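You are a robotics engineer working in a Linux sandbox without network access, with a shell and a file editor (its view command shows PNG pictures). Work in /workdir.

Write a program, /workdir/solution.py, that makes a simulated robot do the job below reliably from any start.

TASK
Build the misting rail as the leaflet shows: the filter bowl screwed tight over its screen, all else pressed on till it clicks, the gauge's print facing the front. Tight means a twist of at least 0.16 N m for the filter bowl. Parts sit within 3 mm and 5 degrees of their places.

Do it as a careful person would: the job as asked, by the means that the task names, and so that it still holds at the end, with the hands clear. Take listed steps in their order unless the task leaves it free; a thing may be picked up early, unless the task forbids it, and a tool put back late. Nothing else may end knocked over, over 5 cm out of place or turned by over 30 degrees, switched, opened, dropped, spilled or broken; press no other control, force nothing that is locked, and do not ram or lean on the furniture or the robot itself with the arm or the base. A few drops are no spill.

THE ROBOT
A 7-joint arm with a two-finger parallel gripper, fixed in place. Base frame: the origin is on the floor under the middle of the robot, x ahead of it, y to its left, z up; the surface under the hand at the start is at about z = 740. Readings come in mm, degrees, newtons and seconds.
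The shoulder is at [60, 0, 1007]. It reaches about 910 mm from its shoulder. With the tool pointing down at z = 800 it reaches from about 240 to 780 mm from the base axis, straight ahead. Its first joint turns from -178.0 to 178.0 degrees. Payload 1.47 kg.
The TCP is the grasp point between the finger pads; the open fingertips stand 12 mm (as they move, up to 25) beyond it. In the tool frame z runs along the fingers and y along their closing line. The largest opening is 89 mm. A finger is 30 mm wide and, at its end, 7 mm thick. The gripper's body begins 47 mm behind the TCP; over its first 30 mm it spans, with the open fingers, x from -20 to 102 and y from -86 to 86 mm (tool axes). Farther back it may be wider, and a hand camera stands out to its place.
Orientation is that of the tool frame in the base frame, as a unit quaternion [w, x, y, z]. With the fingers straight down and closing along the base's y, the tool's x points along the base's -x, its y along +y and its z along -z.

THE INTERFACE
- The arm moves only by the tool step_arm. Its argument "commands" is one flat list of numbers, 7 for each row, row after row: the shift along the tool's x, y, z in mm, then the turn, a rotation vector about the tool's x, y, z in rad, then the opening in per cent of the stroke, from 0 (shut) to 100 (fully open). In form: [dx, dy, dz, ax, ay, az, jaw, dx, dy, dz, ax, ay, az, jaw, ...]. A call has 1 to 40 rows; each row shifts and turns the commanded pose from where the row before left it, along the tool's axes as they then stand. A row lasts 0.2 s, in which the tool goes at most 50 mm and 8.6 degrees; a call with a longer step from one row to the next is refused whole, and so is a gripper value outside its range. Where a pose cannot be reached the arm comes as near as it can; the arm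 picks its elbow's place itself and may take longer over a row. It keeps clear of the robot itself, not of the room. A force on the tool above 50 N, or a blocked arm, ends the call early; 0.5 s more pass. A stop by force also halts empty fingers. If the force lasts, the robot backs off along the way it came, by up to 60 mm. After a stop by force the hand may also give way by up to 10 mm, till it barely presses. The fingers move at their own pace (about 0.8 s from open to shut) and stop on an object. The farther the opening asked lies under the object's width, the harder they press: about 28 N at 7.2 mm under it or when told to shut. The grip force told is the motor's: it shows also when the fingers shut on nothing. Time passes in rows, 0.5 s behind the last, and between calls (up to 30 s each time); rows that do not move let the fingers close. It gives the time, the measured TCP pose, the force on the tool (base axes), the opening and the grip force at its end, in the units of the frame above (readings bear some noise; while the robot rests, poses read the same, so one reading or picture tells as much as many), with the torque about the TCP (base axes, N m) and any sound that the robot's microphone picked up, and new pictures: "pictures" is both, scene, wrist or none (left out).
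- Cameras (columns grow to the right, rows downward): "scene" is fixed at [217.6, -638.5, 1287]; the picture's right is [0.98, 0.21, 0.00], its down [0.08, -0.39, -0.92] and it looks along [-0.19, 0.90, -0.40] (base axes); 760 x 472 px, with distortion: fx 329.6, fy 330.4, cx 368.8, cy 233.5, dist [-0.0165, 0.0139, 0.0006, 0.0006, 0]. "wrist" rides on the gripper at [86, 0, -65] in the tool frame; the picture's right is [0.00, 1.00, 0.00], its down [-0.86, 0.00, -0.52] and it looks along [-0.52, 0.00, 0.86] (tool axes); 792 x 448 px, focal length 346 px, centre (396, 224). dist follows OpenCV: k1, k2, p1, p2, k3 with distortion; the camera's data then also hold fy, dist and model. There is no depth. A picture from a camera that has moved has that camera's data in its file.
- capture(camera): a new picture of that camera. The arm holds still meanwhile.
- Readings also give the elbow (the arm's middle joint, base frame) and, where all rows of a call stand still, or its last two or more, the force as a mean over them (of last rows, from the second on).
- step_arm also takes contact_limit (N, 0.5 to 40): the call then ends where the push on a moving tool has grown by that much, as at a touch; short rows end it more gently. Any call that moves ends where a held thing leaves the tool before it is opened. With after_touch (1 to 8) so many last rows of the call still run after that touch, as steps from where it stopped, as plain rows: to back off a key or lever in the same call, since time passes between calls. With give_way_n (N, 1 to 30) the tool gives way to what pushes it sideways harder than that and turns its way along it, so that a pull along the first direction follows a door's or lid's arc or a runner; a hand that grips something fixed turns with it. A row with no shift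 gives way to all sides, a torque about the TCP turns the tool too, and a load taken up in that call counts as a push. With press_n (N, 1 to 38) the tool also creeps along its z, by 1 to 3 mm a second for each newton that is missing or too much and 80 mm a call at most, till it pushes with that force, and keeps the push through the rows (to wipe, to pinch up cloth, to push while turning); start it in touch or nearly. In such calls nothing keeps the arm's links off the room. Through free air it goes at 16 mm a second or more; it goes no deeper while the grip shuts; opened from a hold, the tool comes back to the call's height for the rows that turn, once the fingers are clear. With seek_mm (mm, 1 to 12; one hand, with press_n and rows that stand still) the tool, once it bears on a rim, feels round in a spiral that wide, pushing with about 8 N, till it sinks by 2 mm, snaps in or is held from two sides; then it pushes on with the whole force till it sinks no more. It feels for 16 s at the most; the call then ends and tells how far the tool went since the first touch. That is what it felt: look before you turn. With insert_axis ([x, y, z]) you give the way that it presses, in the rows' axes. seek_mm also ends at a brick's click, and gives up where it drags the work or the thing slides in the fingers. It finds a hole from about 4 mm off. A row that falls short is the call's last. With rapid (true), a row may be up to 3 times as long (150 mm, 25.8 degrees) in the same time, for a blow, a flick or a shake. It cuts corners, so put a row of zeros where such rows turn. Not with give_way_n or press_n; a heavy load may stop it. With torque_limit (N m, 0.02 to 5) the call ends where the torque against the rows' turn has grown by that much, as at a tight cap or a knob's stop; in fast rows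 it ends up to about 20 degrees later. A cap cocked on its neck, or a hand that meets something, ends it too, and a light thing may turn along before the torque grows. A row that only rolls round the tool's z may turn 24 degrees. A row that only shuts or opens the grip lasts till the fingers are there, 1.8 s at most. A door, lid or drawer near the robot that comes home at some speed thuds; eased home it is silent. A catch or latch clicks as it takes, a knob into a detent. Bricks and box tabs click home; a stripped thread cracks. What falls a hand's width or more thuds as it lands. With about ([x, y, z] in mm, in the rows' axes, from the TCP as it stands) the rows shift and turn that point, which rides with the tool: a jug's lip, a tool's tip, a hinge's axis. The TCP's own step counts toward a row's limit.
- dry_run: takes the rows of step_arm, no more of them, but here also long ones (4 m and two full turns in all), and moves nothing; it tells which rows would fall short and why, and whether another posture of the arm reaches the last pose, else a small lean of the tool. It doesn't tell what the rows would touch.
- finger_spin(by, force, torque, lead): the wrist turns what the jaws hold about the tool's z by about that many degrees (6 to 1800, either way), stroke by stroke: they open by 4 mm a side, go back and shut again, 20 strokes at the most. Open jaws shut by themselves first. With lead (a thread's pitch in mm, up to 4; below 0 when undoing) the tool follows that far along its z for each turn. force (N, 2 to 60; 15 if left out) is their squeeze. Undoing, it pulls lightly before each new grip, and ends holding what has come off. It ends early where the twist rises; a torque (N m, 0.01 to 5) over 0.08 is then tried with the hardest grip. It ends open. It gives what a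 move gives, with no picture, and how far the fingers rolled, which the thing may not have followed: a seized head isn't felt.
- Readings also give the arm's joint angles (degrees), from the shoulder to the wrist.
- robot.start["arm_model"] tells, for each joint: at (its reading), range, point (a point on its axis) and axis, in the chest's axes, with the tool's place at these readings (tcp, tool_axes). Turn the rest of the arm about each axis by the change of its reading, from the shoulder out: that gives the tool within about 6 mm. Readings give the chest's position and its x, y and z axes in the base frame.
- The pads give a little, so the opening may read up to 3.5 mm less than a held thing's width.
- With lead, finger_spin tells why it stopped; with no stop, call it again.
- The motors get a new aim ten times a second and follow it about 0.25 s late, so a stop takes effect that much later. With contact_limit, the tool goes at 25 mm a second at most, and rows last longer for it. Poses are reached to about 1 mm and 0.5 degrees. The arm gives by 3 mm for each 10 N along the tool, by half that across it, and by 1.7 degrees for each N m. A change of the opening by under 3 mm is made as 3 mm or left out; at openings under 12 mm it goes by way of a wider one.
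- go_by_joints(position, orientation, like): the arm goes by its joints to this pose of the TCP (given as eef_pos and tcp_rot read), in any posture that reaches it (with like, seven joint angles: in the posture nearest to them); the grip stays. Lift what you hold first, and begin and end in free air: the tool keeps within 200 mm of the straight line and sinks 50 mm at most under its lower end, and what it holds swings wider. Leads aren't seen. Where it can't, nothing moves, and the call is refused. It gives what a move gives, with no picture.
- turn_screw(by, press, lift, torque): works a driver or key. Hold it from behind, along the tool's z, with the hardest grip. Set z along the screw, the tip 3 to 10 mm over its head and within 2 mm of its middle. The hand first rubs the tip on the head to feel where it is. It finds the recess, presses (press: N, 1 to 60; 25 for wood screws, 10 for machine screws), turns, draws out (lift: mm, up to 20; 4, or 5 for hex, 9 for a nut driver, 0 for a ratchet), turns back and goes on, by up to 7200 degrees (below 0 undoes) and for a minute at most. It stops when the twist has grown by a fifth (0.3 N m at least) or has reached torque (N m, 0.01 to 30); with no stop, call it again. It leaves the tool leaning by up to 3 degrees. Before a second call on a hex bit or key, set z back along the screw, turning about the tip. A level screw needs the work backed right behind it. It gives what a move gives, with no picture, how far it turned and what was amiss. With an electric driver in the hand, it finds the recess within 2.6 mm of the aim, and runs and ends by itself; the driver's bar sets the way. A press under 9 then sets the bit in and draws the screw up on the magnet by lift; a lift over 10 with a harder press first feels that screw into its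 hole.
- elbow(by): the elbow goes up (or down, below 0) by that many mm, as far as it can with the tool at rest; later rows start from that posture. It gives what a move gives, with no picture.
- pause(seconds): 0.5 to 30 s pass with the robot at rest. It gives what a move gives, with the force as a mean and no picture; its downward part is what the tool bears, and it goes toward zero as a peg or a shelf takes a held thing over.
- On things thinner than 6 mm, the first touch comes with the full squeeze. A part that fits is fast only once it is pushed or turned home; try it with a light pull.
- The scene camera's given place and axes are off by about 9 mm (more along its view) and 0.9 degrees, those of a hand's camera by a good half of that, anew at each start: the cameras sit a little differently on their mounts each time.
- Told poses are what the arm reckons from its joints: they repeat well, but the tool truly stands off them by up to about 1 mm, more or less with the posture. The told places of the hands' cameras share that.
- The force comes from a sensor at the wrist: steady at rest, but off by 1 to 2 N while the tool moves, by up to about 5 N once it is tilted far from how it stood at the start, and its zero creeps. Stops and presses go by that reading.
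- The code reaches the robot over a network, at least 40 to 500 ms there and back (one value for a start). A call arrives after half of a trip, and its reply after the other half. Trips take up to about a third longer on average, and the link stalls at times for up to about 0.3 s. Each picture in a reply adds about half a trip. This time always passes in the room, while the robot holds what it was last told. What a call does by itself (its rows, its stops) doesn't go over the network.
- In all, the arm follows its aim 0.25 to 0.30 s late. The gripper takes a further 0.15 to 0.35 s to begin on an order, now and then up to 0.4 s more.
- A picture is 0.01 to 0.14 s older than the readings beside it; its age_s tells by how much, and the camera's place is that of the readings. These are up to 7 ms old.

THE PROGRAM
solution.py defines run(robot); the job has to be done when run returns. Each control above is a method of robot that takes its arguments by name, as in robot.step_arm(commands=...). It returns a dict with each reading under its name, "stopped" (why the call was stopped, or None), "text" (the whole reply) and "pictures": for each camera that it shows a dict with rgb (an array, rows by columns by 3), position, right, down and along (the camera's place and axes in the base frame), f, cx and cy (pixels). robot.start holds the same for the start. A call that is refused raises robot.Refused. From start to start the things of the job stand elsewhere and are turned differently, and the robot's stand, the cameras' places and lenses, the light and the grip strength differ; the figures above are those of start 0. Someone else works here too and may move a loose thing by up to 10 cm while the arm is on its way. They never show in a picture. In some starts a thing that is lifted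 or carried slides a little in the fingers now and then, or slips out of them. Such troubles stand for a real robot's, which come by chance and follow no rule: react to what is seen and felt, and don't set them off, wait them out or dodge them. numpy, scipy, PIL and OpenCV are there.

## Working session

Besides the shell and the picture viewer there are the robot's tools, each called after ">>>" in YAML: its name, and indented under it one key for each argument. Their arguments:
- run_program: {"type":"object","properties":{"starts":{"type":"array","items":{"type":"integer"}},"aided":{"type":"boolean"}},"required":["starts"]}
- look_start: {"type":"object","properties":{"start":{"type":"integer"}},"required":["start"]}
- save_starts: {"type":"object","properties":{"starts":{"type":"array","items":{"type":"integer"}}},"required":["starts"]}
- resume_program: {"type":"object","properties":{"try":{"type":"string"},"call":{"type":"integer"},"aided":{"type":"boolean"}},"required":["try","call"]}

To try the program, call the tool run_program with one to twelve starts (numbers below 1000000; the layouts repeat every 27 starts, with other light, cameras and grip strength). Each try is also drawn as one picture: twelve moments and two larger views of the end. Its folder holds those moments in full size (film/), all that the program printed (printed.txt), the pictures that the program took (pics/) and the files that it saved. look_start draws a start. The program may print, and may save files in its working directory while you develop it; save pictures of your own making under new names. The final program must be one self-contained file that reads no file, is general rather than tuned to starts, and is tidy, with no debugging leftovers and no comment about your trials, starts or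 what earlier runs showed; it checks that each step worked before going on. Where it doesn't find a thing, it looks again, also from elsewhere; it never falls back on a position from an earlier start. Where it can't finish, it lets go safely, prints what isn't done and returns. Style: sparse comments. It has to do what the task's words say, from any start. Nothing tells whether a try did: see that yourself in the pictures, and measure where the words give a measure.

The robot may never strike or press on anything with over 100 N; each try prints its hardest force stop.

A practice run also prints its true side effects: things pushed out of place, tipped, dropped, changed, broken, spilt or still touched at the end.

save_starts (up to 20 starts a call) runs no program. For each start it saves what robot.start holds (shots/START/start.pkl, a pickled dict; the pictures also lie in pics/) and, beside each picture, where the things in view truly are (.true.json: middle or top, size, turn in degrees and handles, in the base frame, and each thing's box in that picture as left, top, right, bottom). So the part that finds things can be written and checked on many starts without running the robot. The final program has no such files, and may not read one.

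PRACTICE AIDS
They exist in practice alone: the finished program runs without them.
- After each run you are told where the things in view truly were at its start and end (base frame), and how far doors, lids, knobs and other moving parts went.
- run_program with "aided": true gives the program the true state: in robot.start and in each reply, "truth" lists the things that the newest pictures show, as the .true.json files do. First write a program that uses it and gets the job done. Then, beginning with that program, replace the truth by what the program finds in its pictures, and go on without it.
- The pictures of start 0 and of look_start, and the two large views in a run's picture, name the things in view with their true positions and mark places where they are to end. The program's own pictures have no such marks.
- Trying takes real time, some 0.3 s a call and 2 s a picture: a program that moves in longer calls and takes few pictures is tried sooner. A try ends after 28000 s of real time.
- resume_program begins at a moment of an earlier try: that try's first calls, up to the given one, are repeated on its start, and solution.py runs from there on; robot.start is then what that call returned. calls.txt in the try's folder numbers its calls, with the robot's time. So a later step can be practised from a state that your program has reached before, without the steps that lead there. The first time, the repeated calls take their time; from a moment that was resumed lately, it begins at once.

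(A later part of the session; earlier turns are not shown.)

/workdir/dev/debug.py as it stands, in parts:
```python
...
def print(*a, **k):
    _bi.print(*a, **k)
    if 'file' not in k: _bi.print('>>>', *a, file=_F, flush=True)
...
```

```bash
cd /workdir && cat dev/env.py dev/lv.py dev/t7.py dev/t8.py dev/t9.py dev/plan.py; cat dev/tab.txt | head -60; ls runs
```

```text
import glob,pickle,sys,time
for f in sorted(glob.glob('/workdir/src/*.py')): exec(compile(open(f).read(),f,'exec'))
np.set_printoptions(precision=2,suppress=True,linewidth=200)
TR=pickle.load(open('/workdir/sv/truth.pkl','rb'))
def load(s,n=4):
    L=pickle.load(open(f'/workdir/sv/{s}.pkl','rb')); cam=Camera(); V=[View(o,cam) for o in L[:n]]; cam.balance(V); return V
def tpart(t):
    ax=UP if t.get('tilt',0)<45 else heading(t['yaw'])
    return resting(t['name'],np.array(t['centre']),ax,PEG_FOOT if 'riser' in t['name'] and t['centre'][2]>780 else BENCH)
def trail(s):
    m=[t for t in TR[s] if t['name']=='mist manifold'][0]; c=np.array(m['centre'])+3.2*heading(m['yaw']); return Rail(c[0],c[1],m['yaw'])
def crop(v,parts,centre=None,sz=100,sc=3,pts=None):
    c=v.project(parts[0].middle if centre is None else centre)
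    M=np.array([[sc,0,sc*(sz/2-c[0])],[0,sc,sc*(sz/2-c[1])]])
    im=cv2.warpAffine((255*(v.rgb[...,::-1]/255.)**.8).astype(np.uint8),M,(int(sz*sc),int(sz*sc)),flags=cv2.INTER_CUBIC)
    P=[p.foot+outline(v,p)[0]@p.rot.T for p in parts]+([pts] if pts is not None else [])
    for X in P:
        for p in v.project(X)@M[:,:2].T+M[:,2]: cv2.circle(im,(int(p[0]*8),int(p[1]*8)),5,(0,255,0),-1,cv2.LINE_AA,3)
    return im
def sheet(ims,cols,fn='/workdir/pics/m.png'):
    ims=list(ims)
    while len(ims)%cols: ims.append(0*ims[0])
    cv2.imwrite(fn,np.vstack([np.hstack(ims[i:i+cols]) for i in range(0,len(ims),cols)]))
def label(im,t): cv2.putText(im,t,(3,14),0,.45,(0,255,255),1); return im
exec(open('/workdir/dev/env.py').read())
def rundir(r): return sorted(glob.glob(f'/workdir/runs/*{r}'))[-1]
_C={}
def getview(r,i):
    d=rundir(r)
    if d not in _C: _C[d]=pickle.load(open(d+'/L.pkl','rb'))
    e=dict(_C[d][i]); w=dict(e['pictures']['wrist']); w['rgb']=cv2.imdecode(w['rgb'],1); e['pictures']={'wrist':w}
    cam=Camera(); cam.mount=e['dev']['mount'].copy(); cam.bench=e['dev']['bench']; v=View(e,cam); D=e['dev']
    v.held=D['held'] and Part(*D['held']); v.loose=[Part(*p) for p in D['loose']]; v.who=D['who']
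    b=Bench(None); b.rail=None if D['rail'] is None else Rail(*D['rail']); b.done=D['done']; b.loose=v.loose; v.b=b
    return v
def overlay(v,sc=1.0):
    im=cv2.resize((255*(v.rgb[...,::-1]/255.)**.8).astype(np.uint8),None,fx=sc,fy=sc,interpolation=cv2.INTER_CUBIC)
    P=v.loose+([v.held.carried(v.tool_pos,v.tool_rot)] if v.held else [])+([v.b.top(i) for i in range(7)] if v.b.rail else [])
    for p in P:
        if (p.middle-v.pose()[0])@v.pose()[1][:,2]<30: continue
        for u in (v.project(p.foot+outline(v,p,(),6)[0]@p.rot.T)+.5)*sc-.5: cv2.circle(im,(int(u[0]*8),int(u[1]*8)),6,(0,255,0),-1,cv2.LINE_AA,3)
    return im
if __name__=='__main__':
    r=sys.argv[1]; mode=sys.argv[2]; ims=[]
    for i in map(int,sys.argv[3:]):
        v=getview(r,i)
        ims.append(label(overlay(v,1.6)[:560,353:913].copy() if mode=='c' else overlay(v,.8),f"{i} {v.who[-2]}"))
    sheet(ims,min(len(ims),3))
exec(open('/workdir/dev/env.py').read())
st=pickle.load(open('/workdir/shots/0/start.pkl','rb')); kin=Kinematics(st)
STEPS = (('filter screen',0), ('filter bowl',0), ('valve wheel',1), ('pressure gauge',2), ('short riser',4), ('short riser',5), ('long riser',3), ('long riser',6), ('orange nozzle',4), ('orange nozzle',5), ('blue nozzle',3), ('blue nozzle',6))
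H={'filter screen':8,'filter bowl':1,'orange nozzle':55,'blue nozzle':95}
class NoClutter:
    def __init__(s,L): s.L=L
    def distance(s,p): return np.min([b.distance(p) for b in s.L]+[np.full(p.shape[:-1],99.)],0)
def world(s):
    rail=trail(s); loose=[]; blocks=[]; cl=[]
    for t in TR[s]:
        if t['name'] in SHAPES:
            p=tpart(t)
            if 'gauge' in p.kind: p.rot=turn(t['yaw']*UP)
            loose.append(p)
        elif 'leaflet' in t['name']:
            R=turn(t['yaw']*UP); blocks.append(Block(np.array([*t['centre'][:2],740.])-96*R[:,1],R@turn([-27.,0,0]),(-215,-8,0),(215,12,300)))
        elif 'strip' in t['name']: blocks.append(Block(np.array([*t['centre'][:2],740.]),turn(t['yaw']*UP),(-92,-27,0),(92,27,27)))
        elif 'manifold' not in t['name']: h=np.array(t['size'])/2; cl.append(Block(np.array(t['centre'],float),turn(t['yaw']*UP),-h,h))
    return rail,loose,blocks,NoClutter(cl)
if __name__=='__main__':
  print({k:len(holds(k)) for k in SHAPES if SHAPES[k].grip})
  for s in map(int,sys.argv[1:]):
    rail,loose,blocks,cl=world(s); fitted=[]; t0=time.time(); out=[]
    r=norm((rail.stations[0].foot-kin.shoulder)[:2])
    if r>700: rail=Rail(*(rail.pose[:2]-(r-690)*unit(rail.stations[0].foot-kin.shoulder*[1,1,0]-776*UP)[:2]),rail.pose[2])
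    for kind,i in STEPS:
        seat=Part(kind,rail.stations[i].foot+H.get(kind,0)*UP,rail.rot)
        part=min((p for p in loose if p.kind==kind),key=lambda p:norm(p.foot)); loose.remove(part); txt=f"{kind[:6]}@{norm((part.foot-kin.shoulder)[:2]):.0f}"
        for k in range(3):
            sol=blocks+rail.solids+loose+fitted
            def spots():
                g=np.array([[x,y,740.] for x in range(-300,800,20) for y in range(-300,800,20)]); r=norm((g-kin.shoulder)[:,:2])
                g=g[(r>400)&(r<620)&(norm(g-rail.origin)<400)]; d=np.min([b.distance(g) for b in sol+[cl]],0); return [g[(np.minimum(d,100)-norm(g-part.foot)/30).argmax()]]
            try: h,roll,j,stop,c=plan_carry(kin,part,seat,spots,sol,cl)
            except Trouble as e: txt+=' FAIL'; break
            if k==0 and c<7 and stop is None and 'noz' not in kind and abs(h.lean)<1: txt=''; break
            txt+=f" {'skew' if h.skew else int(round(h.lean))}/{c:.0f}"+('' if stop is None else '>up' if stop.axis[2]>.5 else '>lie')
            if stop is None: break
            part=stop
        if txt: out.append(txt)
        fitted.append(seat)
    print(s,f'{time.time()-t0:.0f}s',' | '.join(out))
exec(open('/workdir/dev/t7.py').read().split("if __name__")[0])
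for s in range(27):
    rail,loose,blocks,cl=world(s)
    for p in loose:
        r=norm((p.middle-kin.shoulder)[:2])
        if r>730 and abs(p.axis[2])<.5:
            W=holds(p.kind); others=[q for q in loose if q is not p]
            c0=grasp_costs(kin,p,W,[],NoClutter([]))[0]; c1=grasp_costs(kin,p,W,blocks+rail.solids+others,cl)[0]
            def d(c):
                h,k=np.unravel_index(c.argmin(),c.shape); R=W[h].tool_pose(p,ROLLS[k])[1]
                return f"{c.min():.1f} n={np.isfinite(c).sum()} {'skew' if W[h].skew else round(W[h].lean)} tilt {np.degrees(np.arccos(-R[2,2])):.0f} side {np.degrees(np.arcsin(R[2,1])):.0f}"
            print(s,p.kind,f"r={r:.0f} ang={wrap(bearing(p.axis)-bearing(p.middle-kin.shoulder)):.0f}",'free:',d(c0),'| real:',d(c1),'leaflet',[round(float(b.distance(p.middle))) for b in blocks],'rail',round(float(rail.plate.distance(p.middle))))
exec(open('/workdir/dev/t7.py').read().split("if __name__")[0]); exec(open('/workdir/dev/plan.py').read())
print(kin.points, kin.tcp, kin.limits)
for s in (9,20,21):
    rail,loose,blocks,cl=world(s); p=[q for q in loose if 'bowl' in q.kind][0]; W=holds(p.kind)
    c,ab=grasp_costs(kin,p,W,[],NoClutter([]))
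    R=[q for q in loose if 'long' in q.kind]; print(s,p.middle,[q.foot for q in R])
    for h,k in zip(*np.where(np.isfinite(c))):
        pos,rot=W[h].tool_pose(p,ROLLS[k]); j,_=kin.solve(pos[None],rot[None]); pts=kin.forward(j)[2][0]
        print('  ',W[h].skew,round(c[h,k],1),'tilt',round(np.degrees(np.arccos(-rot[2,2]))),'cam up',rot[2,0].round(1),j[0].round(),'J6',pts[5].round(),'el',pts[3].round(),kin.gaps(j,np.zeros((0,4)),R).round(),kin.gaps(j,hand_spheres(50),R+rail.solids).round())
def draw(rail,loose,blocks,cl,extra=(),title=''):
    im=np.full((500,500,3),255,np.uint8); P=lambda p:(int(420-p[1]*.5),int(490-p[0]*.5))
    for r in (400,700,800): cv2.circle(im,P([60,0]),r//2,(220,220,220))
    for b in blocks+[rail.plate,rail.inlet]+cl.L: cv2.polylines(im,[cv2.convexHull(np.array([P(c) for c in b.corners()]))],True,(90,90,90))
    for b in extra: cv2.polylines(im,[cv2.convexHull(np.array([P(c) for c in b.corners()]))],True,(0,160,0))
    for p in loose+rail.stations:
        col={'or':(0,140,255),'bl':(255,0,0),'va':(0,0,255),'pr':(0,200,200)}.get(p.kind[:2],(200,0,200) if 'bowl' in p.kind else (0,0,0))
        cv2.line(im,P(p.foot),P(p.foot+p.axis*p.shape.length*.7),col,int(p.shape.radius))
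    cv2.putText(im,title,(5,20),0,.7,(0,0,0)); return im
== 0 eef [172.2, 472.9, 1087.1] J [76.2, 1.6, 0.5, 95.4, 0.0, 83.0, -103.3] scene [ 217.6 -638.5 1287. ] (472, 760, 3) (448, 792, 3) 346.0 [0.1, 0.1, 1007.0]
   blue nozzle          [619.  71. 750.] r=563 loc [ 204. -173.] yaw 152.0 tilt 90 [20.0, 20.0, 27.0]
   blue nozzle          [557. -14. 750.] r=497 loc [ 206. -278.] yaw -85.0 tilt 90 [20.0, 20.0, 27.0]
   blue seedling pot    [154. 522. 787.] r=530 loc [-439.  -93.] yaw 54.0 tilt 0 [50.0, 50.0, 94.0]
   filter bowl          [469. 578. 759.] r=708 loc [-221.  142.] yaw 60.0 tilt 90 [38.0, 38.0, 54.0]
   filter screen        [288. 344. 757.] r=412 loc [-224. -154.] yaw -18.0 tilt 0 [19.0, 19.0, 34.0]
   long riser           [489. 235. 808.] r=489 loc [   2. -120.] yaw -74.0 tilt 0 [17.0, 17.0, 107.0]
   long riser           [501. 193. 808.] r=481 loc [  37. -147.] yaw -74.0 tilt 0 [17.0, 17.0, 107.0]
   mist manifold        [560. 332. 768.] r=600 loc [0. 0.] yaw -37.0 tilt 0 [356.0, 80.0, 57.0]
   orange nozzle        [659.  23. 750.] r=599 loc [ 265. -187.] yaw 17.0 tilt 90 [20.0, 20.0, 27.0]
   orange nozzle        [837. 147. 750.] r=790 loc [333.  19.] yaw 123.0 tilt 90 [20.0, 20.0, 27.0]
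   pink seedling pot    [214. 603. 787.] r=622 loc [-439.    8.] yaw 36.0 tilt 0 [50.0, 50.0, 94.0]
   pressure gauge       [387. 263. 755.] r=419 loc [ -97. -159.] yaw 53.0 tilt 0 [40.0, 40.0, 30.0]
   short riser          [525. 108. 788.] r=477 loc [ 107. -200.] yaw -74.0 tilt 0 [17.0, 17.0, 67.0]
   short riser          [513. 151. 788.] r=477 loc [  71. -173.] yaw -74.0 tilt 0 [17.0, 17.0, 67.0]
   sight cap            [ 55. 564. 765.] r=564 loc [-543. -119.] yaw -45.0 tilt 0 [30.0, 30.0, 50.0]
   valve wheel          [285. 566. 753.] r=609 loc [-360.   21.] yaw -153.0 tilt 0 [33.0, 33.0, 26.0]
== 1 eef [363.3, -8.7, 1090.6] J [75.4, -58.7, -41.5, 123.7, -35.7, 104.0, -139.2] scene [  45.6 -638.5 1288.7] (472, 760, 3) (448, 792, 3) 346.0 [-0.1, -0.1, 1007.1]
   blue nozzle          [409. -14. 750.] r=349 loc [385. -87.] yaw -22.0 tilt 90 [20.0, 20.0, 27.0]
   blue nozzle          [394. 210. 750.] r=394 loc [ 178. -174.] yaw 177.0 tilt 90 [20.0, 20.0, 27.0]
   filter bowl          [689. 584. 767.] r=858 loc [-271.  -17.] yaw -68.0 tilt 0 [38.0, 38.0, 54.0]
   filter screen        [493. 547. 757.] r=697 loc [-172. -190.] yaw -119.0 tilt 0 [19.0, 19.0, 34.0]
   long riser           [478. 307. 808.] r=518 loc [  59. -127.] yaw -94.0 tilt 0 [17.0, 17.0, 107.0]
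   long riser           [475. 263. 808.] r=491 loc [ 102. -115.] yaw -94.0 tilt 0 [17.0, 17.0, 107.0]
   mist manifold        [617. 322. 768.] r=643 loc [0. 0.] yaw -109.0 tilt 0 [356.0, 80.0, 57.0]
   orange nozzle        [471.  67. 750.] r=416 loc [289. -55.] yaw -71.0 tilt 90 [20.0, 20.0, 27.0]
   orange nozzle        [632. 102. 750.] r=581 loc [203.  86.] yaw 35.0 tilt 90 [20.0, 20.0, 27.0]
   peg strip            [473. 241. 753.] r=478 loc [ 123. -110.] yaw -94.0 tilt 0 [180.0, 50.0, 26.0]
   pressure gauge       [420. 382. 755.] r=524 loc [   7. -206.] yaw -50.0 tilt 0 [40.0, 40.0, 30.0]
   short riser          [469. 175. 788.] r=444 loc [187. -92.] yaw -94.0 tilt 0 [17.0, 17.0, 67.0]
   short riser          [472. 219. 788.] r=466 loc [ 145. -104.] yaw -94.0 tilt 0 [17.0, 17.0, 67.0]
   valve wheel          [461. 608. 753.] r=728 loc [-220. -241.] yaw 117.0 tilt 0 [33.0, 33.0, 26.0]
== 2 eef [255.1, 358.0, 1029.4] J [62.0, -13.7, -0.6, 121.1, 0.0, 72.6, -118.6] scene [ 222.5  644.6 1280.7] (472, 760, 3) (448, 792, 3) 346.0 [-0.1, 0.1, 1007.1]
   blue nozzle          [525. 478. 750.] r=666 loc [-218.   58.] yaw -87.0 tilt 90 [20.0, 20.0, 27.0]
   blue nozzle          [521. 295. 750.] r=547 loc [-185.  238.] yaw -18.0 tilt 90 [20.0, 20.0, 27.0]
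   filter bowl          [ 68. 569. 759.] r=569 loc [ 219. -104.] yaw 10.0 tilt 90 [38.0, 38.0, 54.0]
   filter screen        [-11. 559. 757.] r=563 loc [ 299. -106.] yaw -84.0 tilt 0 [19.0, 19.0, 34.0]
   long riser           [321. 385. 808.] r=465 loc [ -2. 118.] yaw -25.0 tilt 0 [17.0, 17.0, 107.0]
   long riser           [361. 366. 808.] r=473 loc [-38. 143.] yaw -25.0 tilt 0 [17.0, 17.0, 107.0]
   mist manifold        [301. 501. 768.] r=555 loc [0. 0.] yaw -171.0 tilt 0 [356.0, 80.0, 57.0]
   misting rail leaflet [378. 720. 873.] r=787 loc [-110. -204.] yaw 2.0 tilt 0 [420.0, 193.0, 265.0]
   orange nozzle        [580. 399. 750.] r=655 loc [-260.  144.] yaw -64.0 tilt 90 [20.0, 20.0, 27.0]
   orange nozzle        [587. 343. 750.] r=628 loc [-258.  201.] yaw -2.0 tilt 90 [20.0, 20.0, 27.0]
   peg strip            [381. 357. 753.] r=480 loc [-56. 155.] yaw -25.0 tilt 0 [180.0, 50.0, 26.0]
   pressure gauge       [132. 314. 755.] r=322 loc [196. 158.] yaw 46.0 tilt 0 [40.0, 40.0, 30.0]
   short riser          [441. 329. 788.] r=503 loc [-111.  192.] yaw -25.0 tilt 0 [17.0, 17.0, 67.0]
   short riser          [401. 347. 788.] r=486 loc [-75. 168.] yaw -25.0 tilt 0 [17.0, 17.0, 67.0]
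   valve wheel          [-10. 621. 753.] r=624 loc [ 288. -167.] yaw -34.0 tilt 0 [33.0, 33.0, 26.0]
== 3 eef [436.7, 202.0, 1069.8] J [65.2, -12.2, -33.0, 110.8, -6.8, 79.5, -146.0] scene [ 400.9  643.8 1440.9] (472, 760, 3) (448, 792, 3) 346.0 [0.1, 0.1, 1007.1]
   blue nozzle          [429. 493. 750.] r=615 loc [-232.  130.] yaw 97.0 tilt 90 [20.0, 20.0, 27.0]
   blue nozzle          [272. 532. 750.] r=572 loc [-75.  88.] yaw 64.0 tilt 90 [20.0, 20.0, 27.0]
   filter bowl          [ 27. 459. 767.] r=460 loc [171. 157.] yaw 33.0 tilt 0 [38.0, 38.0, 54.0]
   filter screen        [-84. 602. 757.] r=618 loc [279.  12.] yaw -46.0 tilt 0 [19.0, 19.0, 34.0]
   long riser           [136. 453. 808.] r=459 loc [ 62. 165.] yaw -10.0 tilt 0 [17.0, 17.0, 107.0]
   long riser           [179. 446. 808.] r=461 loc [ 19. 173.] yaw -10.0 tilt 0 [17.0, 17.0, 107.0]
   mist manifold        [195. 619. 768.] r=633 loc [0. 0.] yaw -179.0 tilt 0 [356.0, 80.0, 57.0]
   orange nozzle        [349. 480. 750.] r=560 loc [-152.  142.] yaw 90.0 tilt 90 [20.0, 20.0, 27.0]
   orange nozzle        [370. 407. 750.] r=511 loc [-171.  215.] yaw -78.0 tilt 90 [20.0, 20.0, 27.0]
   pressure gauge       [ -1. 526. 755.] r=529 loc [198.  90.] yaw 97.0 tilt 0 [40.0, 40.0, 30.0]
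   short riser          [266. 432. 788.] r=478 loc [-68. 188.] yaw -10.0 tilt 0 [17.0, 17.0, 67.0]
002_start1
004_start2
005_start2
006_start2
007_start2
008_start22
009_start2
010_start2
011_start3
012_start3
013_start3
014_start0
014_start1
014_start2
014_start3
014_start4
014_start5
014_start6
014_start7
014_start8
015_start10
015_start11
015_start12
015_start13
015_start14
015_start15
015_start16
015_start17
015_start9
016_start18
016_start19
016_start20
016_start21
016_start22
016_start23
016_start24
016_start25
016_start26
017_start13
017_start21
017_start24
017_start27
017_start28
017_start29
017_start31
017_start36
017_start37
017_start46
018_start3
019_start21
019_start3
```

```bash
cd /workdir && ls runs/019_start3 && grep -n "nozzle" runs/019_start3/printed.txt | head -40; tail -80 runs/019_start3/printed.txt | cut -c1-220
```

```text
L.pkl
calls.txt
film
film.png
pics
printed.txt
solution.py
92:[552] plan (orange nozzle@[348.4 466.7 750. ]/[0.01, 1.0, 0.0] orange nozzle@[124.2 618.6 831. ] ()) -> (hold(-105,w20,c1.1) . . orange nozzle@[354.8 515.7 750. ]/[-0.5, -0.87, 0.0])  3s
93:[566] sight  -> (0.69 orange nozzle@[348.6 467.3 750. ]/[0.0, 1.0, 0.0]) #39 
98:[596] set_down  -> None orange nozzle@[355.2 516.5 750. ]/[-0.5, -0.87, 0.0] 
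99:[596] plan (orange nozzle@[355.2 516.5 750. ]/[-0.5, -0.87, 0.0] orange nozzle@[124.2 618.6 831. ] ()) -> (hold(-45,w20,c2.0) . . None)  3s
100:[606] sight  -> (0.65 orange nozzle@[360.1 513.5 750. ]/[-0.5, -0.87, 0.0]) #41 
101:[606] plan (orange nozzle@[360.1 513.5 750. ]/[-0.5, -0.87, 0.0] orange nozzle@[124.2 618.6 831. ] ()) -> (hold(-45,w20,c2.0) . . None)  3s
102:[613] sight  -> (0.63 orange nozzle@[360.1 513.8 750. ]/[-0.51, -0.86, 0.0]) #42 
104:orange nozzle: go_by_joints was refused: it found no way there; nothing moved
109:[648] set_down  -> None orange nozzle@[354.7 515.8 750. ]/[-0.5, -0.87, 0.0] 
110:[648] plan (orange nozzle@[354.7 515.8 750. ]/[-0.5, -0.87, 0.0] orange nozzle@[124.2 618.6 831. ] ()) -> (hold(-45,w20,c2.0) . . None)  3s
111:[655] sight  -> (0.64 orange nozzle@[354.6 516.  750. ]/[-0.48, -0.88, 0.0]) #44 
113:orange nozzle: go_by_joints was refused: it found no way there; nothing moved
118:[692] set_down  -> None orange nozzle@[ 42.8 503.9 750. ]/[-0.5, -0.87, 0.0] 
119:[692] plan (orange nozzle@[367.2 419.8 750. ]/[0.2, -0.98, 0.0] orange nozzle@[124.2 618.6 831. ] ()) -> (hold(-45,w20,c2.0) . . None)  3s
120:[705] sight  -> (0.63 orange nozzle@[367. 420. 750.]/[0.21, -0.98, 0.0]) #46 
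122:orange nozzle: go_by_joints was refused: it found no way there; nothing moved
127:[739] set_down  -> None orange nozzle@[334.3 504.2 750. ]/[1.0, 0.0, 0.0] 
128:[739] plan (orange nozzle@[334.3 504.2 750. ]/[1.0, 0.0, 0.0] orange nozzle@[124.2 618.6 831. ] ()) -> (hold(-45,w20,c2.0) . . None)  3s
129:[746] sight  -> (0.67 orange nozzle@[334.2 498.4 750. ]/[1.0, -0.01, 0.0]) #48 
130:[746] plan (orange nozzle@[334.2 498.4 750. ]/[1.0, -0.01, 0.0] orange nozzle@[124.2 618.6 831. ] ()) -> (hold(-45,w20,c2.0) . . None)  3s
131:[753] sight  -> (0.66 orange nozzle@[333.9 498.7 750. ]/[1.0, -0.0, 0.0]) #49 
186:orange nozzle: the orange nozzle does not go onto its place
191:[996] set_down  -> None orange nozzle@[334.9 504.  750. ]/[1.0, 0.0, 0.0] 
192:[996] plan (orange nozzle@[334.9 504.  750. ]/[1.0, 0.0, 0.0] orange nozzle@[124.2 618.6 831. ] ()) -> (hold(-45,w20,c2.0) . . None)  3s
193:[1003] sight  -> (0.66 orange nozzle@[335.1 504.2 750. ]/[1.0, -0.01, 0.0]) #52 
248:orange nozzle: the orange nozzle does not go onto its place
253:[1245] set_down  -> None orange nozzle@[334.7 504.3 750. ]/[1.0, 0.0, 0.0] 
254:[1245] plan (orange nozzle@[334.7 504.3 750. ]/[1.0, 0.0, 0.0] orange nozzle@[124.2 618.6 831. ] ()) -> (hold(-45,w20,c2.0) . . None)  3s
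255:[1254] sight  -> (0.64 orange nozzle@[334.  503.3 750. ]/[1.0, -0.03, 0.0]) #55 
310:orange nozzle: the orange nozzle does not go onto its place
315:[1499] set_down  -> None orange nozzle@[-66.8 599.3 750. ]/[0.5, -0.87, 0.0] 
316:Stopped: the orange nozzle does not go onto its place. Not fitted: orange nozzle, orange nozzle, blue nozzle, blue nozzle
[1181]   bear 0: moved [ 0.4 -1.5  0.4] F [0.1 0.6 0.7] 1s
[1189]   feel True left [ 0.1  0.2 15.2] F [-0.1 -0.1  0.2]
[1190]   bear 5: moved [ 0.4  0.3 -0.3] F [-0.5 -1.9  4.6] 1s
[1191]   bear 0: moved [-0.1 -1.   1.3] F [0.1 0.2 0.4] 1s
[1199]   feel True left [ 0.3  0.7 15.4] F [-0.2  0.1  0.4]
[1201]   bear 5: moved [ 0.   0.2 -0.3] F [-0.3 -2.1  4.4] 1s
[1202]   bear 0: moved [-0.1 -0.8  0.3] F [-0.2  0.6  1.1] 1s
[1210]   feel True left [ 0.   0.8 16. ] F [-0.1  0.1  0.5]
[1211]   bear 5: moved [ 0.   0.3 -0.2] F [ 0.  -1.6  4.4] 1s
[1213]   bear 0: moved [ 0.  -1.1  0.3] F [0.2 0.5 0.9] 1s
orange nozzle: the orange nozzle does not go onto its place
[1219]   feel False left [ 0.1 -0.4  0.2] F [ 0.   0.3 -0.1]
[1232]   held #54 m0.46 dfoot(tool) [ 0.1  0.4 -0.6] tip 0.0
[1240]   feel True left [ 0.1 -0.2  8.9] F [-0.5  0.7  0.1]
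[1240]   bear 0.5: moved [0. 0. 0.] F [0.  0.2 0.3] 0s
[1245] set_down  -> None orange nozzle@[334.7 504.3 750. ]/[1.0, 0.0, 0.0] 
[1245] plan (orange nozzle@[334.7 504.3 750. ]/[1.0, 0.0, 0.0] orange nozzle@[124.2 618.6 831. ] ()) -> (hold(-45,w20,c2.0) . . None)  3s
[1254] sight  -> (0.64 orange nozzle@[334.  503.3 750. ]/[1.0, -0.03, 0.0]) #55 
[1264]   shut 19.7
[1277]   held #56 m0.27 dfoot(tool) [-0.6  0.2  1.3] tip -0.0
[1277] sight_support  -> ([-0.1 -1.   0. ] .)  
[1282]   feel True left [-0.1  0.  11.8] F [0.  0.1 0.2]
[1284]   bear 5: moved [ 0.2 -0.1 -0.8] F [ 0.1 -0.3  4. ] 2s
[1286]   bear 0: moved [ 0.  -0.2  0.2] F [0.1 2.2 0.7] 1s
[1294]   feel True left [-0.2  0.1 13.7] F [-0.5 -0.7  0. ]
[1298]   bear 5: moved [-1.  -0.6 -3.5] F [-1.3 -0.8  4.2] 4s
[1299]   bear 0: moved [ 0.2 -0.2  0.9] F [-1.   0.3  0.2] 1s
[1307]   feel True left [ 0.1  0.3 14.7] F [-0.3  0.2  0.2]
[1308]   bear 5: moved [ 0.2  0.1 -0.1] F [-0.2 -0.6  4. ] 1s
[1310]   bear 0: moved [ 0.2 -0.7  0.3] F [-0.1  0.5  1.1] 1s
[1318]   feel True left [ 0.1  0.5 15.3] F [-0.1  0.1  0.2]
[1319]   bear 5: moved [ 0.1  0.4 -0.2] F [-0.2 -1.3  3.9] 1s
[1320]   bear 0: moved [ 0.1 -1.1  0.3] F [0.1 0.2 0.8] 1s
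[1327]   feel True left [ 0.1  0.6 15. ] F [ 0.2 -0.2  0.1]
[1330]   bear 5: moved [-0.3  0.4 -0.2] F [ 0.6 -0.7  4.6] 2s
[1332]   bear 0: moved [ 0.2 -1.1  0.4] F [-0.3 -0.   0.4] 2s
[1341]   feel True left [ 1.3  0.5 12.6] F [1.9 0.9 0.3]
[1343]   bear 5: moved [ 0.1  0.3 -2.1] F [ 1.4 -1.1  3.9] 2s
[1344]   bear 0: moved [ 0.  -0.3  0.2] F [1.2 2.1 0.7] 1s
[1353]   feel True left [-0.5  0.3 12. ] F [-0.7  1.4  0.5]
[1354]   bear 5: moved [ 0.   0.1 -1.8] F [-0.4 -0.2  4.6] 1s
[1355]   bear 0: moved [-0.1  0.   1.6] F [-0.2  1.1  0.5] 1s
[1364]   feel True left [-0.1  0.2 15.1] F [-0.2  0.  -0.3]
[1365]   bear 5: moved [ 0.1 -0.1 -0.2] F [-0.2 -1.4  4.7] 1s
[1366]   bear 0: moved [ 0.1 -1.   0.9] F [-0.2 -0.1  0.2] 1s
[1374]   feel True left [-0.6  0.2 15.2] F [-0.5  0.1 -0.1]
[1376]   bear 5: moved [ 0.1  0.4 -0.1] F [-0.2 -1.5  4.2] 1s
[1377]   bear 0: moved [ 0.1 -0.9  0.1] F [-0.   0.3  0.4] 1s
[1382]   feel True left [-0.4  0.4 15.1] F [-0.3  0.3 -0.3]
[1384]   bear 5: moved [ 0.1  0.3 -0.2] F [-0.1 -0.3  4. ] 1s
[1385]   bear 0: moved [ 0.2 -0.9  0.1] F [-0.1  0.6  0.8] 1s
[1393]   feel True left [ 0.2  0.5 14.8] F [-0.7  0.2 -0.4]
[1394]   bear 5: moved [ 0.   0.4 -0.1] F [ 0.3 -1.1  4.5] 1s
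[1395]   bear 0: moved [ 0.  -1.   1.1] F [ 0.1 -0.   0.3] 1s
[1404]   feel True left [ 0.1  0.9 15.1] F [-0.4  0.1 -0.4]
[1405]   bear 5: moved [ 0.1  0.4 -0.1] F [-0.1 -1.6  4.4] 1s
[1406]   bear 0: moved [ 0.2 -1.   0.1] F [-0.1  0.1  0.6] 1s
[1414]   feel True left [-0.1  0.4 15.9] F [-0.3  0.1 -0.4]
[1416]   bear 5: moved [-0.3  0.3 -0.1] F [-0.2 -1.6  4.3] 1s
[1417]   bear 0: moved [ 0.1 -0.9  0.1] F [-0.   0.1  1. ] 1s
[1425]   feel True left [ 0.4  0.6 15.6] F [-0.5  0.1 -0.4]
[1426]   bear 5: moved [ 0.   0.4 -0.2] F [-0.3 -1.5  4.3] 1s
[1428]   bear 0: moved [ 0.2 -1.   0.1] F [-0.3  0.   0.6] 1s
[1436]   feel True left [ 0.1  0.4 15. ] F [-0.3  0.2  0.2]
[1438]   bear 5: moved [ 0.1  0.4 -0.3] F [-0.3 -0.8  4.9] 2s
[1439]   bear 0: moved [ 0.1 -1.1  0.5] F [0.1 0.2 1. ] 1s
[1448]   feel True left [ 0.   0.1 15.5] F [-0.7  0.4 -0.3]
[1449]   bear 5: moved [ 0.2  0.2 -0.1] F [ 0.3 -0.4  4.3] 1s
[1451]   bear 0: moved [ 0.3 -0.8  1.2] F [0.2 0.1 0.1] 2s
[1460]   feel True left [ 0.4 -0.5 14.9] F [-0.5  0.5 -0.2]
[1461]   bear 5: moved [ 0.1  0.4 -0.2] F [ 0.  -1.2  4.4] 1s
[1462]   bear 0: moved [ 0.  -1.3  0.3] F [0.  0.2 0.4] 1s
orange nozzle: the orange nozzle does not go onto its place
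[1469]   feel False left [-0.3  1.1  0.4] F [-0.6  0.3 -0.8]
[1486]   held #57 m0.40 dfoot(tool) [-1.4 -0.3  0.7] tip 0.0
[1494]   feel True left [-0.3 -0.1  8.7] F [-0.6  0.3 -0.5]
[1494]   bear 0.5: moved [0. 0. 0.] F [ 0.1 -0.4  0.8] 0s
[1499] set_down  -> None orange nozzle@[-66.8 599.3 750. ]/[0.5, -0.87, 0.0] 
Stopped: the orange nozzle does not go onto its place. Not fitted: orange nozzle, orange nozzle, blue nozzle, blue nozzle
[1501] END done 8 cpu 65
```

```bash
cd /workdir && cat runs/019_start21/printed.txt | cut -c1-220; cat runs/019_start21/calls.txt | cut -c1-160 | head -100
```

```text
Stopped: the manifold was not found. Not fitted: filter screen, filter bowl, valve wheel, pressure gauge, short riser, short riser, long riser, long riser, orange nozzle, orange nozzle, blue nozzle, blue nozzle
[123] END done 0 cpu 13
1 0.9 s step_arm
2 2.0 s step_arm
3 5.3 s go_by_joints
4 6.4 s step_arm
5 8.8 s go_by_joints
6 10.8 s step_arm
7 13.2 s go_by_joints
8 15.1 s step_arm
9 17.6 s go_by_joints
10 19.5 s step_arm
11 21.9 s go_by_joints
12 23.0 s step_arm
13 24.9 s go_by_joints
14 26.4 s step_arm
15 28.6 s go_by_joints
16 30.6 s step_arm
17 32.8 s go_by_joints
18 34.7 s step_arm
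19 36.2 s go_by_joints
20 37.3 s step_arm
21 38.8 s go_by_joints
22 40.0 s step_arm
23 42.1 s go_by_joints
24 44.1 s step_arm
25 46.2 s go_by_joints
26 48.2 s step_arm
27 49.5 s go_by_joints
28 50.6 s step_arm
29 56.5 s go_by_joints
30 57.6 s step_arm
31 60.0 s go_by_joints
32 62.0 s step_arm
33 63.8 s go_by_joints
34 64.9 s step_arm
35 67.3 s go_by_joints
36 68.5 s step_arm
37 70.1 s go_by_joints
38 71.3 s step_arm
39 73.0 s go_by_joints
40 75.0 s step_arm
41 76.7 s go_by_joints
42 77.9 s step_arm
43 80.1 s go_by_joints
44 81.2 s step_arm
45 82.7 s go_by_joints
46 83.9 s step_arm
47 85.2 s go_by_joints
48 86.3 s step_arm
49 87.9 s go_by_joints
50 89.0 s step_arm
51 91.2 s go_by_joints
52 93.2 s step_arm
53 95.3 s go_by_joints
54 97.2 s step_arm
55 98.6 s go_by_joints
56 99.7 s step_arm
57 101.9 s go_by_joints
58 103.8 s step_arm
59 105.2 s go_by_joints
60 106.3 s step_arm
61 107.7 s go_by_joints
62 108.8 s step_arm
63 110.2 s go_by_joints
64 111.3 s step_arm
65 112.7 s go_by_joints
66 113.8 s step_arm
67 123.0 s step_arm
```

```bash
cd /workdir && sed -n 1,140p runs/019_start3/printed.txt | cut -c1-200
```

```text
[62] adopt  -> None [] 10s
[84] survey () -> None rail [191.2 619.5 180.7] mount [ 3.6  5.5  3.1  0.1 -0.4 -0. ] lf 2 spots 563 missing [] 16s
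[84] plan (filter screen@[-84.1 601.7 740. ] filter screen@[326.3 621.1 784. ] ()) -> (hold(0,w19,c0.5) . . None)  
[96] sight  -> (0.53 filter screen@[-84.3 602.3 740. ]) #19 
[104]   shut 18.8
[111]   held #20 m0.57 dfoot(tool) [-1.4 -0.4 -0.4] tip 0.2
[111] sight_support  -> ([0.1 0.2 0. ] .)  
[119]   feel True left [0.1 0.9 3.1] F [-0.1  0.1  0.5]
[122]   bear 5: moved [ 0.  -0.1  0. ] F [0.  0.1 4.2] 2s
[123]   bear 9: moved [0.  0.1 0. ] F [-1.  -2.3  8.4] 1s
[124]   LANDED filter screen lean 1 err x 0.5 y 0.4 z 0.2
[124]   bear 0.5: moved [0. 0. 0.] F [1.1 2.1 0.5] 0s
[129] plan (filter bowl@[ 26.6 459.7 740. ] filter bowl@[326.3 621.1 777. ] ()) -> (hold(0,w38,c0.4) . . None)  
[137] sight  -> (0.56 filter bowl@[ 26.8 459.7 740. ]) #21 
[148]   shut 36.8
[156]   held #22 m0.59 dfoot(tool) [-0.5  0.2  0.2] tip -1.0
[159]   held #23 m0.58 dfoot(tool) [ 0.2 -0.2  0.3] tip 0.0
[163]   held #24 m0.58 dfoot(tool) [-0.3  0.1  0.3] tip -0.0
[163] sight_support  -> ([-0.4 -0.5  0. ] .)  
[172]   feel True left [0.4 0.6 7.3] F [ 0.8  2.3 -0.3]
[174]   bear 5: moved [0. 0. 0.] F [-0.4 -1.6  4.7] 1s
[258]    ! None the twist at the wrist rose to the torque asked for
[260] screw_tight  -> True 818.3 
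[260] plan (valve wheel@[ 83.7 534.4 740. ] valve wheel@[271.2 620.4 776. ] ()) -> (hold(0,w32,c1.3) . . None)  
[270] sight  -> (0.36 valve wheel@[ 83.9 534.3 740. ]) #25 
[281]   shut 32.8
[287]   held #26 m0.53 dfoot(tool) [ 0.3  0.3 -0.2] tip 0.8
[287] sight_support  -> ([-0.1 -0.4  0. ] .)  
[295]   feel True left [-0.4  0.   4.6] F [0.6 1.3 0.1]
[297]   bear 5: moved [ 0.   0.5 -0.5] F [-0.2 -0.8  4.8] 1s
[299]    ! snap None
[299]   bear 30: moved [ 0.3 -0.1 -1.1] F [-1.2 -3.6 11.6] 2s
[303]   LANDED valve wheel lean -1 err x 0.2 y -0.2 z 0.3
[303]   bear 0.5: moved [0. 0. 0.] F [0.2 0.5 1.2] 0s
[315]   dial 97.0 (was 0.0)
[315] plan (pressure gauge@[ -1.8 526.1 740. ] pressure gauge@[216.2 619.8 776. ] ()) -> (hold(0,w40,c0.8) . . None)  
[321] sight  -> (0.47 pressure gauge@[ -1.8 526.  740. ]) #29 
[332]   shut 40.0
[340]   held #30 m0.59 dfoot(tool) [-0.8  0.3 -0.1] tip 0.2
[340] sight_support  -> ([ 0.1 -0.3  0. ] .)  
[340]   dial -179.4 (was -179.4)
[348]   feel True left [0.6 0.5 4.1] F [0.1 0.  0.3]
[349]   bear 5: moved [ 0.1  0.1 -0.2] F [-0.4 -2.2  5. ] 1s
[354]    ! snap None
[354]   bear 30: moved [-0.2 -0.7 -1.4] F [-0.3 -3.1 18.6] 5s
[359]   LANDED pressure gauge lean -0 err x -0.1 y 0.1 z -0.1
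[359]   bear 0.5: moved [0. 0. 0.] F [-0.4  0.8 -0.5] 0s
[364] plan (short riser@[265.1 431.8 755. ] short riser@[124.2 618.6 776. ] ()) -> (hold(0,w16,c1.9) . . None)  
[374] sight  -> (0.63 short riser@[265.7 432.1 755. ]) #31 
[384]   shut 15.7
[390]   held #32 m0.60 dfoot(tool) [ 0.3 -0.8  0.9] tip 0.1
[390] sight_support  -> ([-0.1 -0.3  0. ] .)  
[397]   feel True left [ 0.2 -0.3  5.8] F [ 0.2  0.1 -0. ]
[398]   bear 5: moved [ 0.   0.5 -0.1] F [ 0.2 -1.3  4.2] 1s
[403]    ! snap None
[403]   bear 30: moved [ 0.7  0.  -1.5] F [-0.4 -3.5 17. ] 5s
[409]   LANDED short riser lean 0 err x -1.1 y -0.6 z 1.3
[409]   bear 0.5: moved [0. 0. 0.] F [0.  1.1 0.8] 0s
[414] plan (short riser@[221.8 439.1 755. ] short riser@[ 82.2 618.1 776. ] ()) -> (hold(-15,w16,c1.9) . . None)  
[420] sight  -> (0.69 short riser@[222.2 439.2 755. ]) #33 
[431]   shut 15.9
[438]   held #34 m0.59 dfoot(tool) [ 0.5 -0.2 -0.4] tip 0.4
[438] sight_support  -> ([ 0.4 -0.1  0. ] .)  
[444]   feel True left [0.4 0.1 4.7] F [-0.2  0.1  0.8]
[446]   bear 5: moved [ 0.1  0.6 -0.1] F [ 0.  -1.1  4.5] 1s
[449]    ! snap None
[449]   bear 30: moved [-0.3 -0.5 -1.4] F [-0.1 -3.5 15.1] 4s
[454]   LANDED short riser lean -14 err x -0.5 y 0.2 z 0.2
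[454]   bear 0.5: moved [0. 0. 0.] F [0.4 0.2 0.5] 0s
[459] plan (long riser@[178.2 446.6 755. ] long riser@[166.2 619.2 776. ] ()) -> (hold(0,w16,c1.9) . . None)  
[467] sight  -> (0.77 long riser@[178.5 446.6 755. ]) #35 
[478]   shut 15.7
[483]   held #36 m0.77 dfoot(tool) [-0.3  0.2  0.2] tip 0.1
[483] sight_support  -> ([ 0.1 -0.1  0. ] .)  
[491]   feel True left [ 0.5 -0.8  3.4] F [ 0.1 -0.1  0.4]
[492]   bear 5: moved [ 0.   0.2 -0.1] F [ 0.1 -1.6  4.3] 1s
[497]    ! snap None
[497]   bear 30: moved [ 0.1 -0.1 -1.4] F [-0.9 -4.  17.2] 5s
[502]   LANDED long riser lean 0 err x 0.5 y 0.3 z -0.7
[502]   bear 0.5: moved [0. 0. 0.] F [0.3 0.5 1. ] 0s
[507] plan (long riser@[134.9 453.8 755. ] long riser@[ 40.2 617.6 776. ] ()) -> (hold(0,w16,c1.9) . . None)  
[513] sight  -> (0.74 long riser@[135.2 453.8 755. ]) #37 
[523]   shut 15.7
[530]   held #38 m0.75 dfoot(tool) [-0.8  0.3  0.6] tip 0.3
[530] sight_support  -> ([0. 0. 0.] .)  
[537]   feel True left [0.1 0.8 3.8] F [-0.1  0.1  0.9]
[539]   bear 5: moved [ 0.   0.4 -0.1] F [ 0.  -0.8  4.3] 1s
[544]    ! snap None
[544]   bear 30: moved [ 0.3  0.7 -1.2] F [ 0.2 -3.5 18.4] 5s
[547]   LANDED long riser lean 0 err x 0.6 y -0.5 z -1.0
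[547]   bear 0.5: moved [0. 0. 0.] F [0.1 1.4 0.2] 0s
[552] plan (orange nozzle@[348.4 466.7 750. ]/[0.01, 1.0, 0.0] orange nozzle@[124.2 618.6 831. ] ()) -> (hold(-105,w20,c1.1) . . orange nozzle@[354.8 515.7 750. ]/[-0.5, -0.87, 0.0])  3s
[566] sight  -> (0.69 orange nozzle@[348.6 467.3 750. ]/[0.0, 1.0, 0.0]) #39 
[576]   shut 20.0
[583]   held #40 m0.51 dfoot(tool) [ 0.4 -0.5  0.3] tip 0.0
[591]   feel True left [0.2 0.5 8.4] F [ 0.2 -0.   0.7]
[591]   bear 0.5: moved [0. 0. 0.] F [0.3 0.  0.4] 0s
[596] set_down  -> None orange nozzle@[355.2 516.5 750. ]/[-0.5, -0.87, 0.0] 
[596] plan (orange nozzle@[355.2 516.5 750. ]/[-0.5, -0.87, 0.0] orange nozzle@[124.2 618.6 831. ] ()) -> (hold(-45,w20,c2.0) . . None)  3s
[606] sight  -> (0.65 orange nozzle@[360.1 513.5 750. ]/[-0.5, -0.87, 0.0]) #41 
[606] plan (orange nozzle@[360.1 513.5 750. ]/[-0.5, -0.87, 0.0] orange nozzle@[124.2 618.6 831. ] ()) -> (hold(-45,w20,c2.0) . . None)  3s
[613] sight  -> (0.63 orange nozzle@[360.1 513.8 750. ]/[-0.51, -0.86, 0.0]) #42 
[623]   shut 19.7
orange nozzle: go_by_joints was refused: it found no way there; nothing moved
[630]   feel False left [-0.1 -0.5 -0.6] F [ 0.2 -0.2  0.2]
[635]   held #43 m0.39 dfoot(tool) [-0.6 -0.8  0.5] tip 0.0
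[643]   feel True left [0.4 0.1 8.8] F [-0.  -0.4  1. ]
[643]   bear 0.5: moved [0. 0. 0.] F [-0.4 -0.   0.7] 0s
[648] set_down  -> None orange nozzle@[354.7 515.8 750. ]/[-0.5, -0.87, 0.0] 
[648] plan (orange nozzle@[354.7 515.8 750. ]/[-0.5, -0.87, 0.0] orange nozzle@[124.2 618.6 831. ] ()) -> (hold(-45,w20,c2.0) . . None)  3s
[655] sight  -> (0.64 orange nozzle@[354.6 516.  750. ]/[-0.48, -0.88, 0.0]) #44 
[665]   shut 19.7
orange nozzle: go_by_joints was refused: it found no way there; nothing moved
[673]   feel False left [0.4 0.6 0.3] F [ 0.4 -0.   0.2]
[679]   held #45 m0.47 dfoot(tool) [-0.7 -0.8  0.9] tip -0.0
[687]   feel True left [0.1 0.4 8.5] F [ 0.3 -0.6  0.7]
[687]   bear 0.5: moved [0. 0. 0.] F [-0.  -0.3  0.6] 0s
[692] set_down  -> None orange nozzle@[ 42.8 503.9 750. ]/[-0.5, -0.87, 0.0] 
[692] plan (orange nozzle@[367.2 419.8 750. ]/[0.2, -0.98, 0.0] orange nozzle@[124.2 618.6 831. ] ()) -> (hold(-45,w20,c2.0) . . None)  3s
[705] sight  -> (0.63 orange nozzle@[367. 420. 750.]/[0.21, -0.98, 0.0]) #46 
[715]   shut 20.0
orange nozzle: go_by_joints was refused: it found no way there; nothing moved
[723]   feel False left [ 0.1 -1.5  0. ] F [ 0.2 -0.1  0.3]
[726]   held #47 m0.48 dfoot(tool) [-0.9  0.1  0.8] tip 0.0
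[734]   feel True left [-0.3  0.   7.9] F [-0.3  0.1  0.2]
[734]   bear 0.5: moved [0. 0. 0.] F [0.1 0.  0.3] 0s
[739] set_down  -> None orange nozzle@[334.3 504.2 750. ]/[1.0, 0.0, 0.0] 
[739] plan (orange nozzle@[334.3 504.2 750. ]/[1.0, 0.0, 0.0] orange nozzle@[124.2 618.6 831. ] ()) -> (hold(-45,w20,c2.0) . . None)  3s
[746] sight  -> (0.67 orange nozzle@[334.2 498.4 750. ]/[1.0, -0.01, 0.0]) #48 
[746] plan (orange nozzle@[334.2 498.4 750. ]/[1.0, -0.01, 0.0] orange nozzle@[124.2 618.6 831. ] ()) -> (hold(-45,w20,c2.0) . . None)  3s
[753] sight  -> (0.66 orange nozzle@[333.9 498.7 750. ]/[1.0, -0.0, 0.0]) #49 
[763]   shut 19.7
[777]   held #50 m0.28 dfoot(tool) [-1.  -0.   0.8] tip 0.0
[777] sight_support  -> ([-0. -1.  0.] .)  
[784]   feel True left [ 0.6  0.3 11.7] F [ 0.1 -0.2  0.4]
[787]   bear 5: moved [ 0.1 -0.2 -1.3] F [-0.2 -0.5  3.9] 2s
[788]   bear 0: moved [ 0.1 -0.2  0.3] F [-0.3  2.2  0.7] 1s
[796]   feel True left [ 0.5  0.7 15.3] F [-0.3 -0.1  0.2]
[799]   bear 5: moved [ 0.   0.4 -0.2] F [-0.2 -0.8  4.9] 2s
[800]   bear 0: moved [-0.4 -1.2 -0.3] F [-0.3  0.   0. ] 1s
```

```bash
cd /workdir && awk '$2>770 && $2<792' runs/019_start3/calls.txt; python dev/lv.py 019_start3 c 50 53 56 && echo ok
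```

```text
420 773.9 s go_by_joints
421 775.8 s go_by_joints
422 776.9 s step_arm
423 778.9 s step_arm
424 780.3 s step_arm
425 781.7 s step_arm
426 783.3 s step_arm
427 784.4 s step_arm
428 785.6 s step_arm
429 786.8 s step_arm
430 788.1 s step_arm
431 789.5 s step_arm
432 791.0 s step_arm
ok
```

View /workdir/pics/m.png

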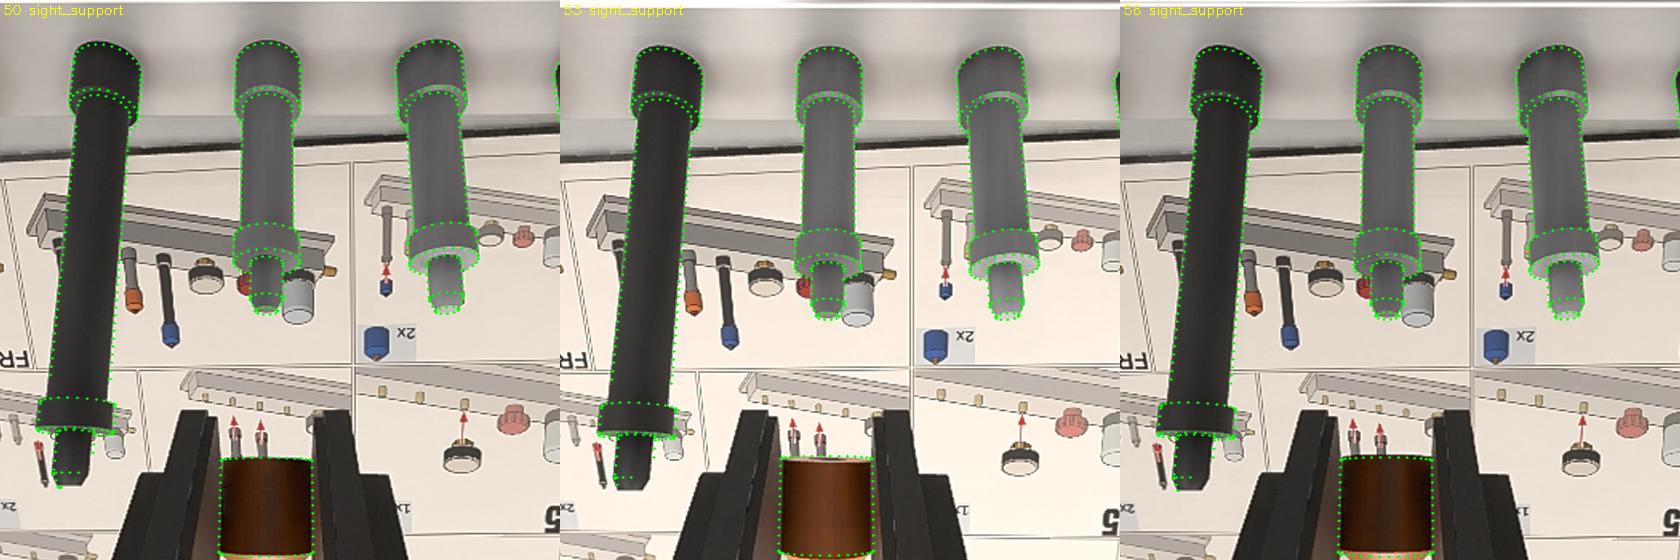

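```bash
cd /workdir && cat > solution.py <<'EOF'
import numpy as np
from scipy.spatial.transform import Rotation
np.set_printoptions(precision=2,suppress=True,linewidth=200)
def run(robot):
    r=robot.start; print(list(r))
    R=Rotation.from_quat(np.roll(r['tcp_rot'],-1)).as_matrix(); print(R)
    r=robot.step_arm(commands=[0,0,0,0,0,0,0]*2,pictures='both')
    for i in range(16):
        d=np.array([0,0,-1.0])@R
        r=robot.step_arm(commands=[*d,0,0,0,0]+[0,0,0,0,0,0,0]*3,pictures='wrist' if i%4==3 else 'none')
        print(i,np.array(r['eef_pos']),np.array(r['ft_force']),np.array(r['moment']),r.get('heard'),r['gripper_width'],r['stopped'])
        if r.get('heard') or r['ft_force'][2]>30: break
    r=robot.step_arm(commands=[0,0,0,0,0,0,0]*2,pictures='both')
EOF
```

```text
(no output)
```

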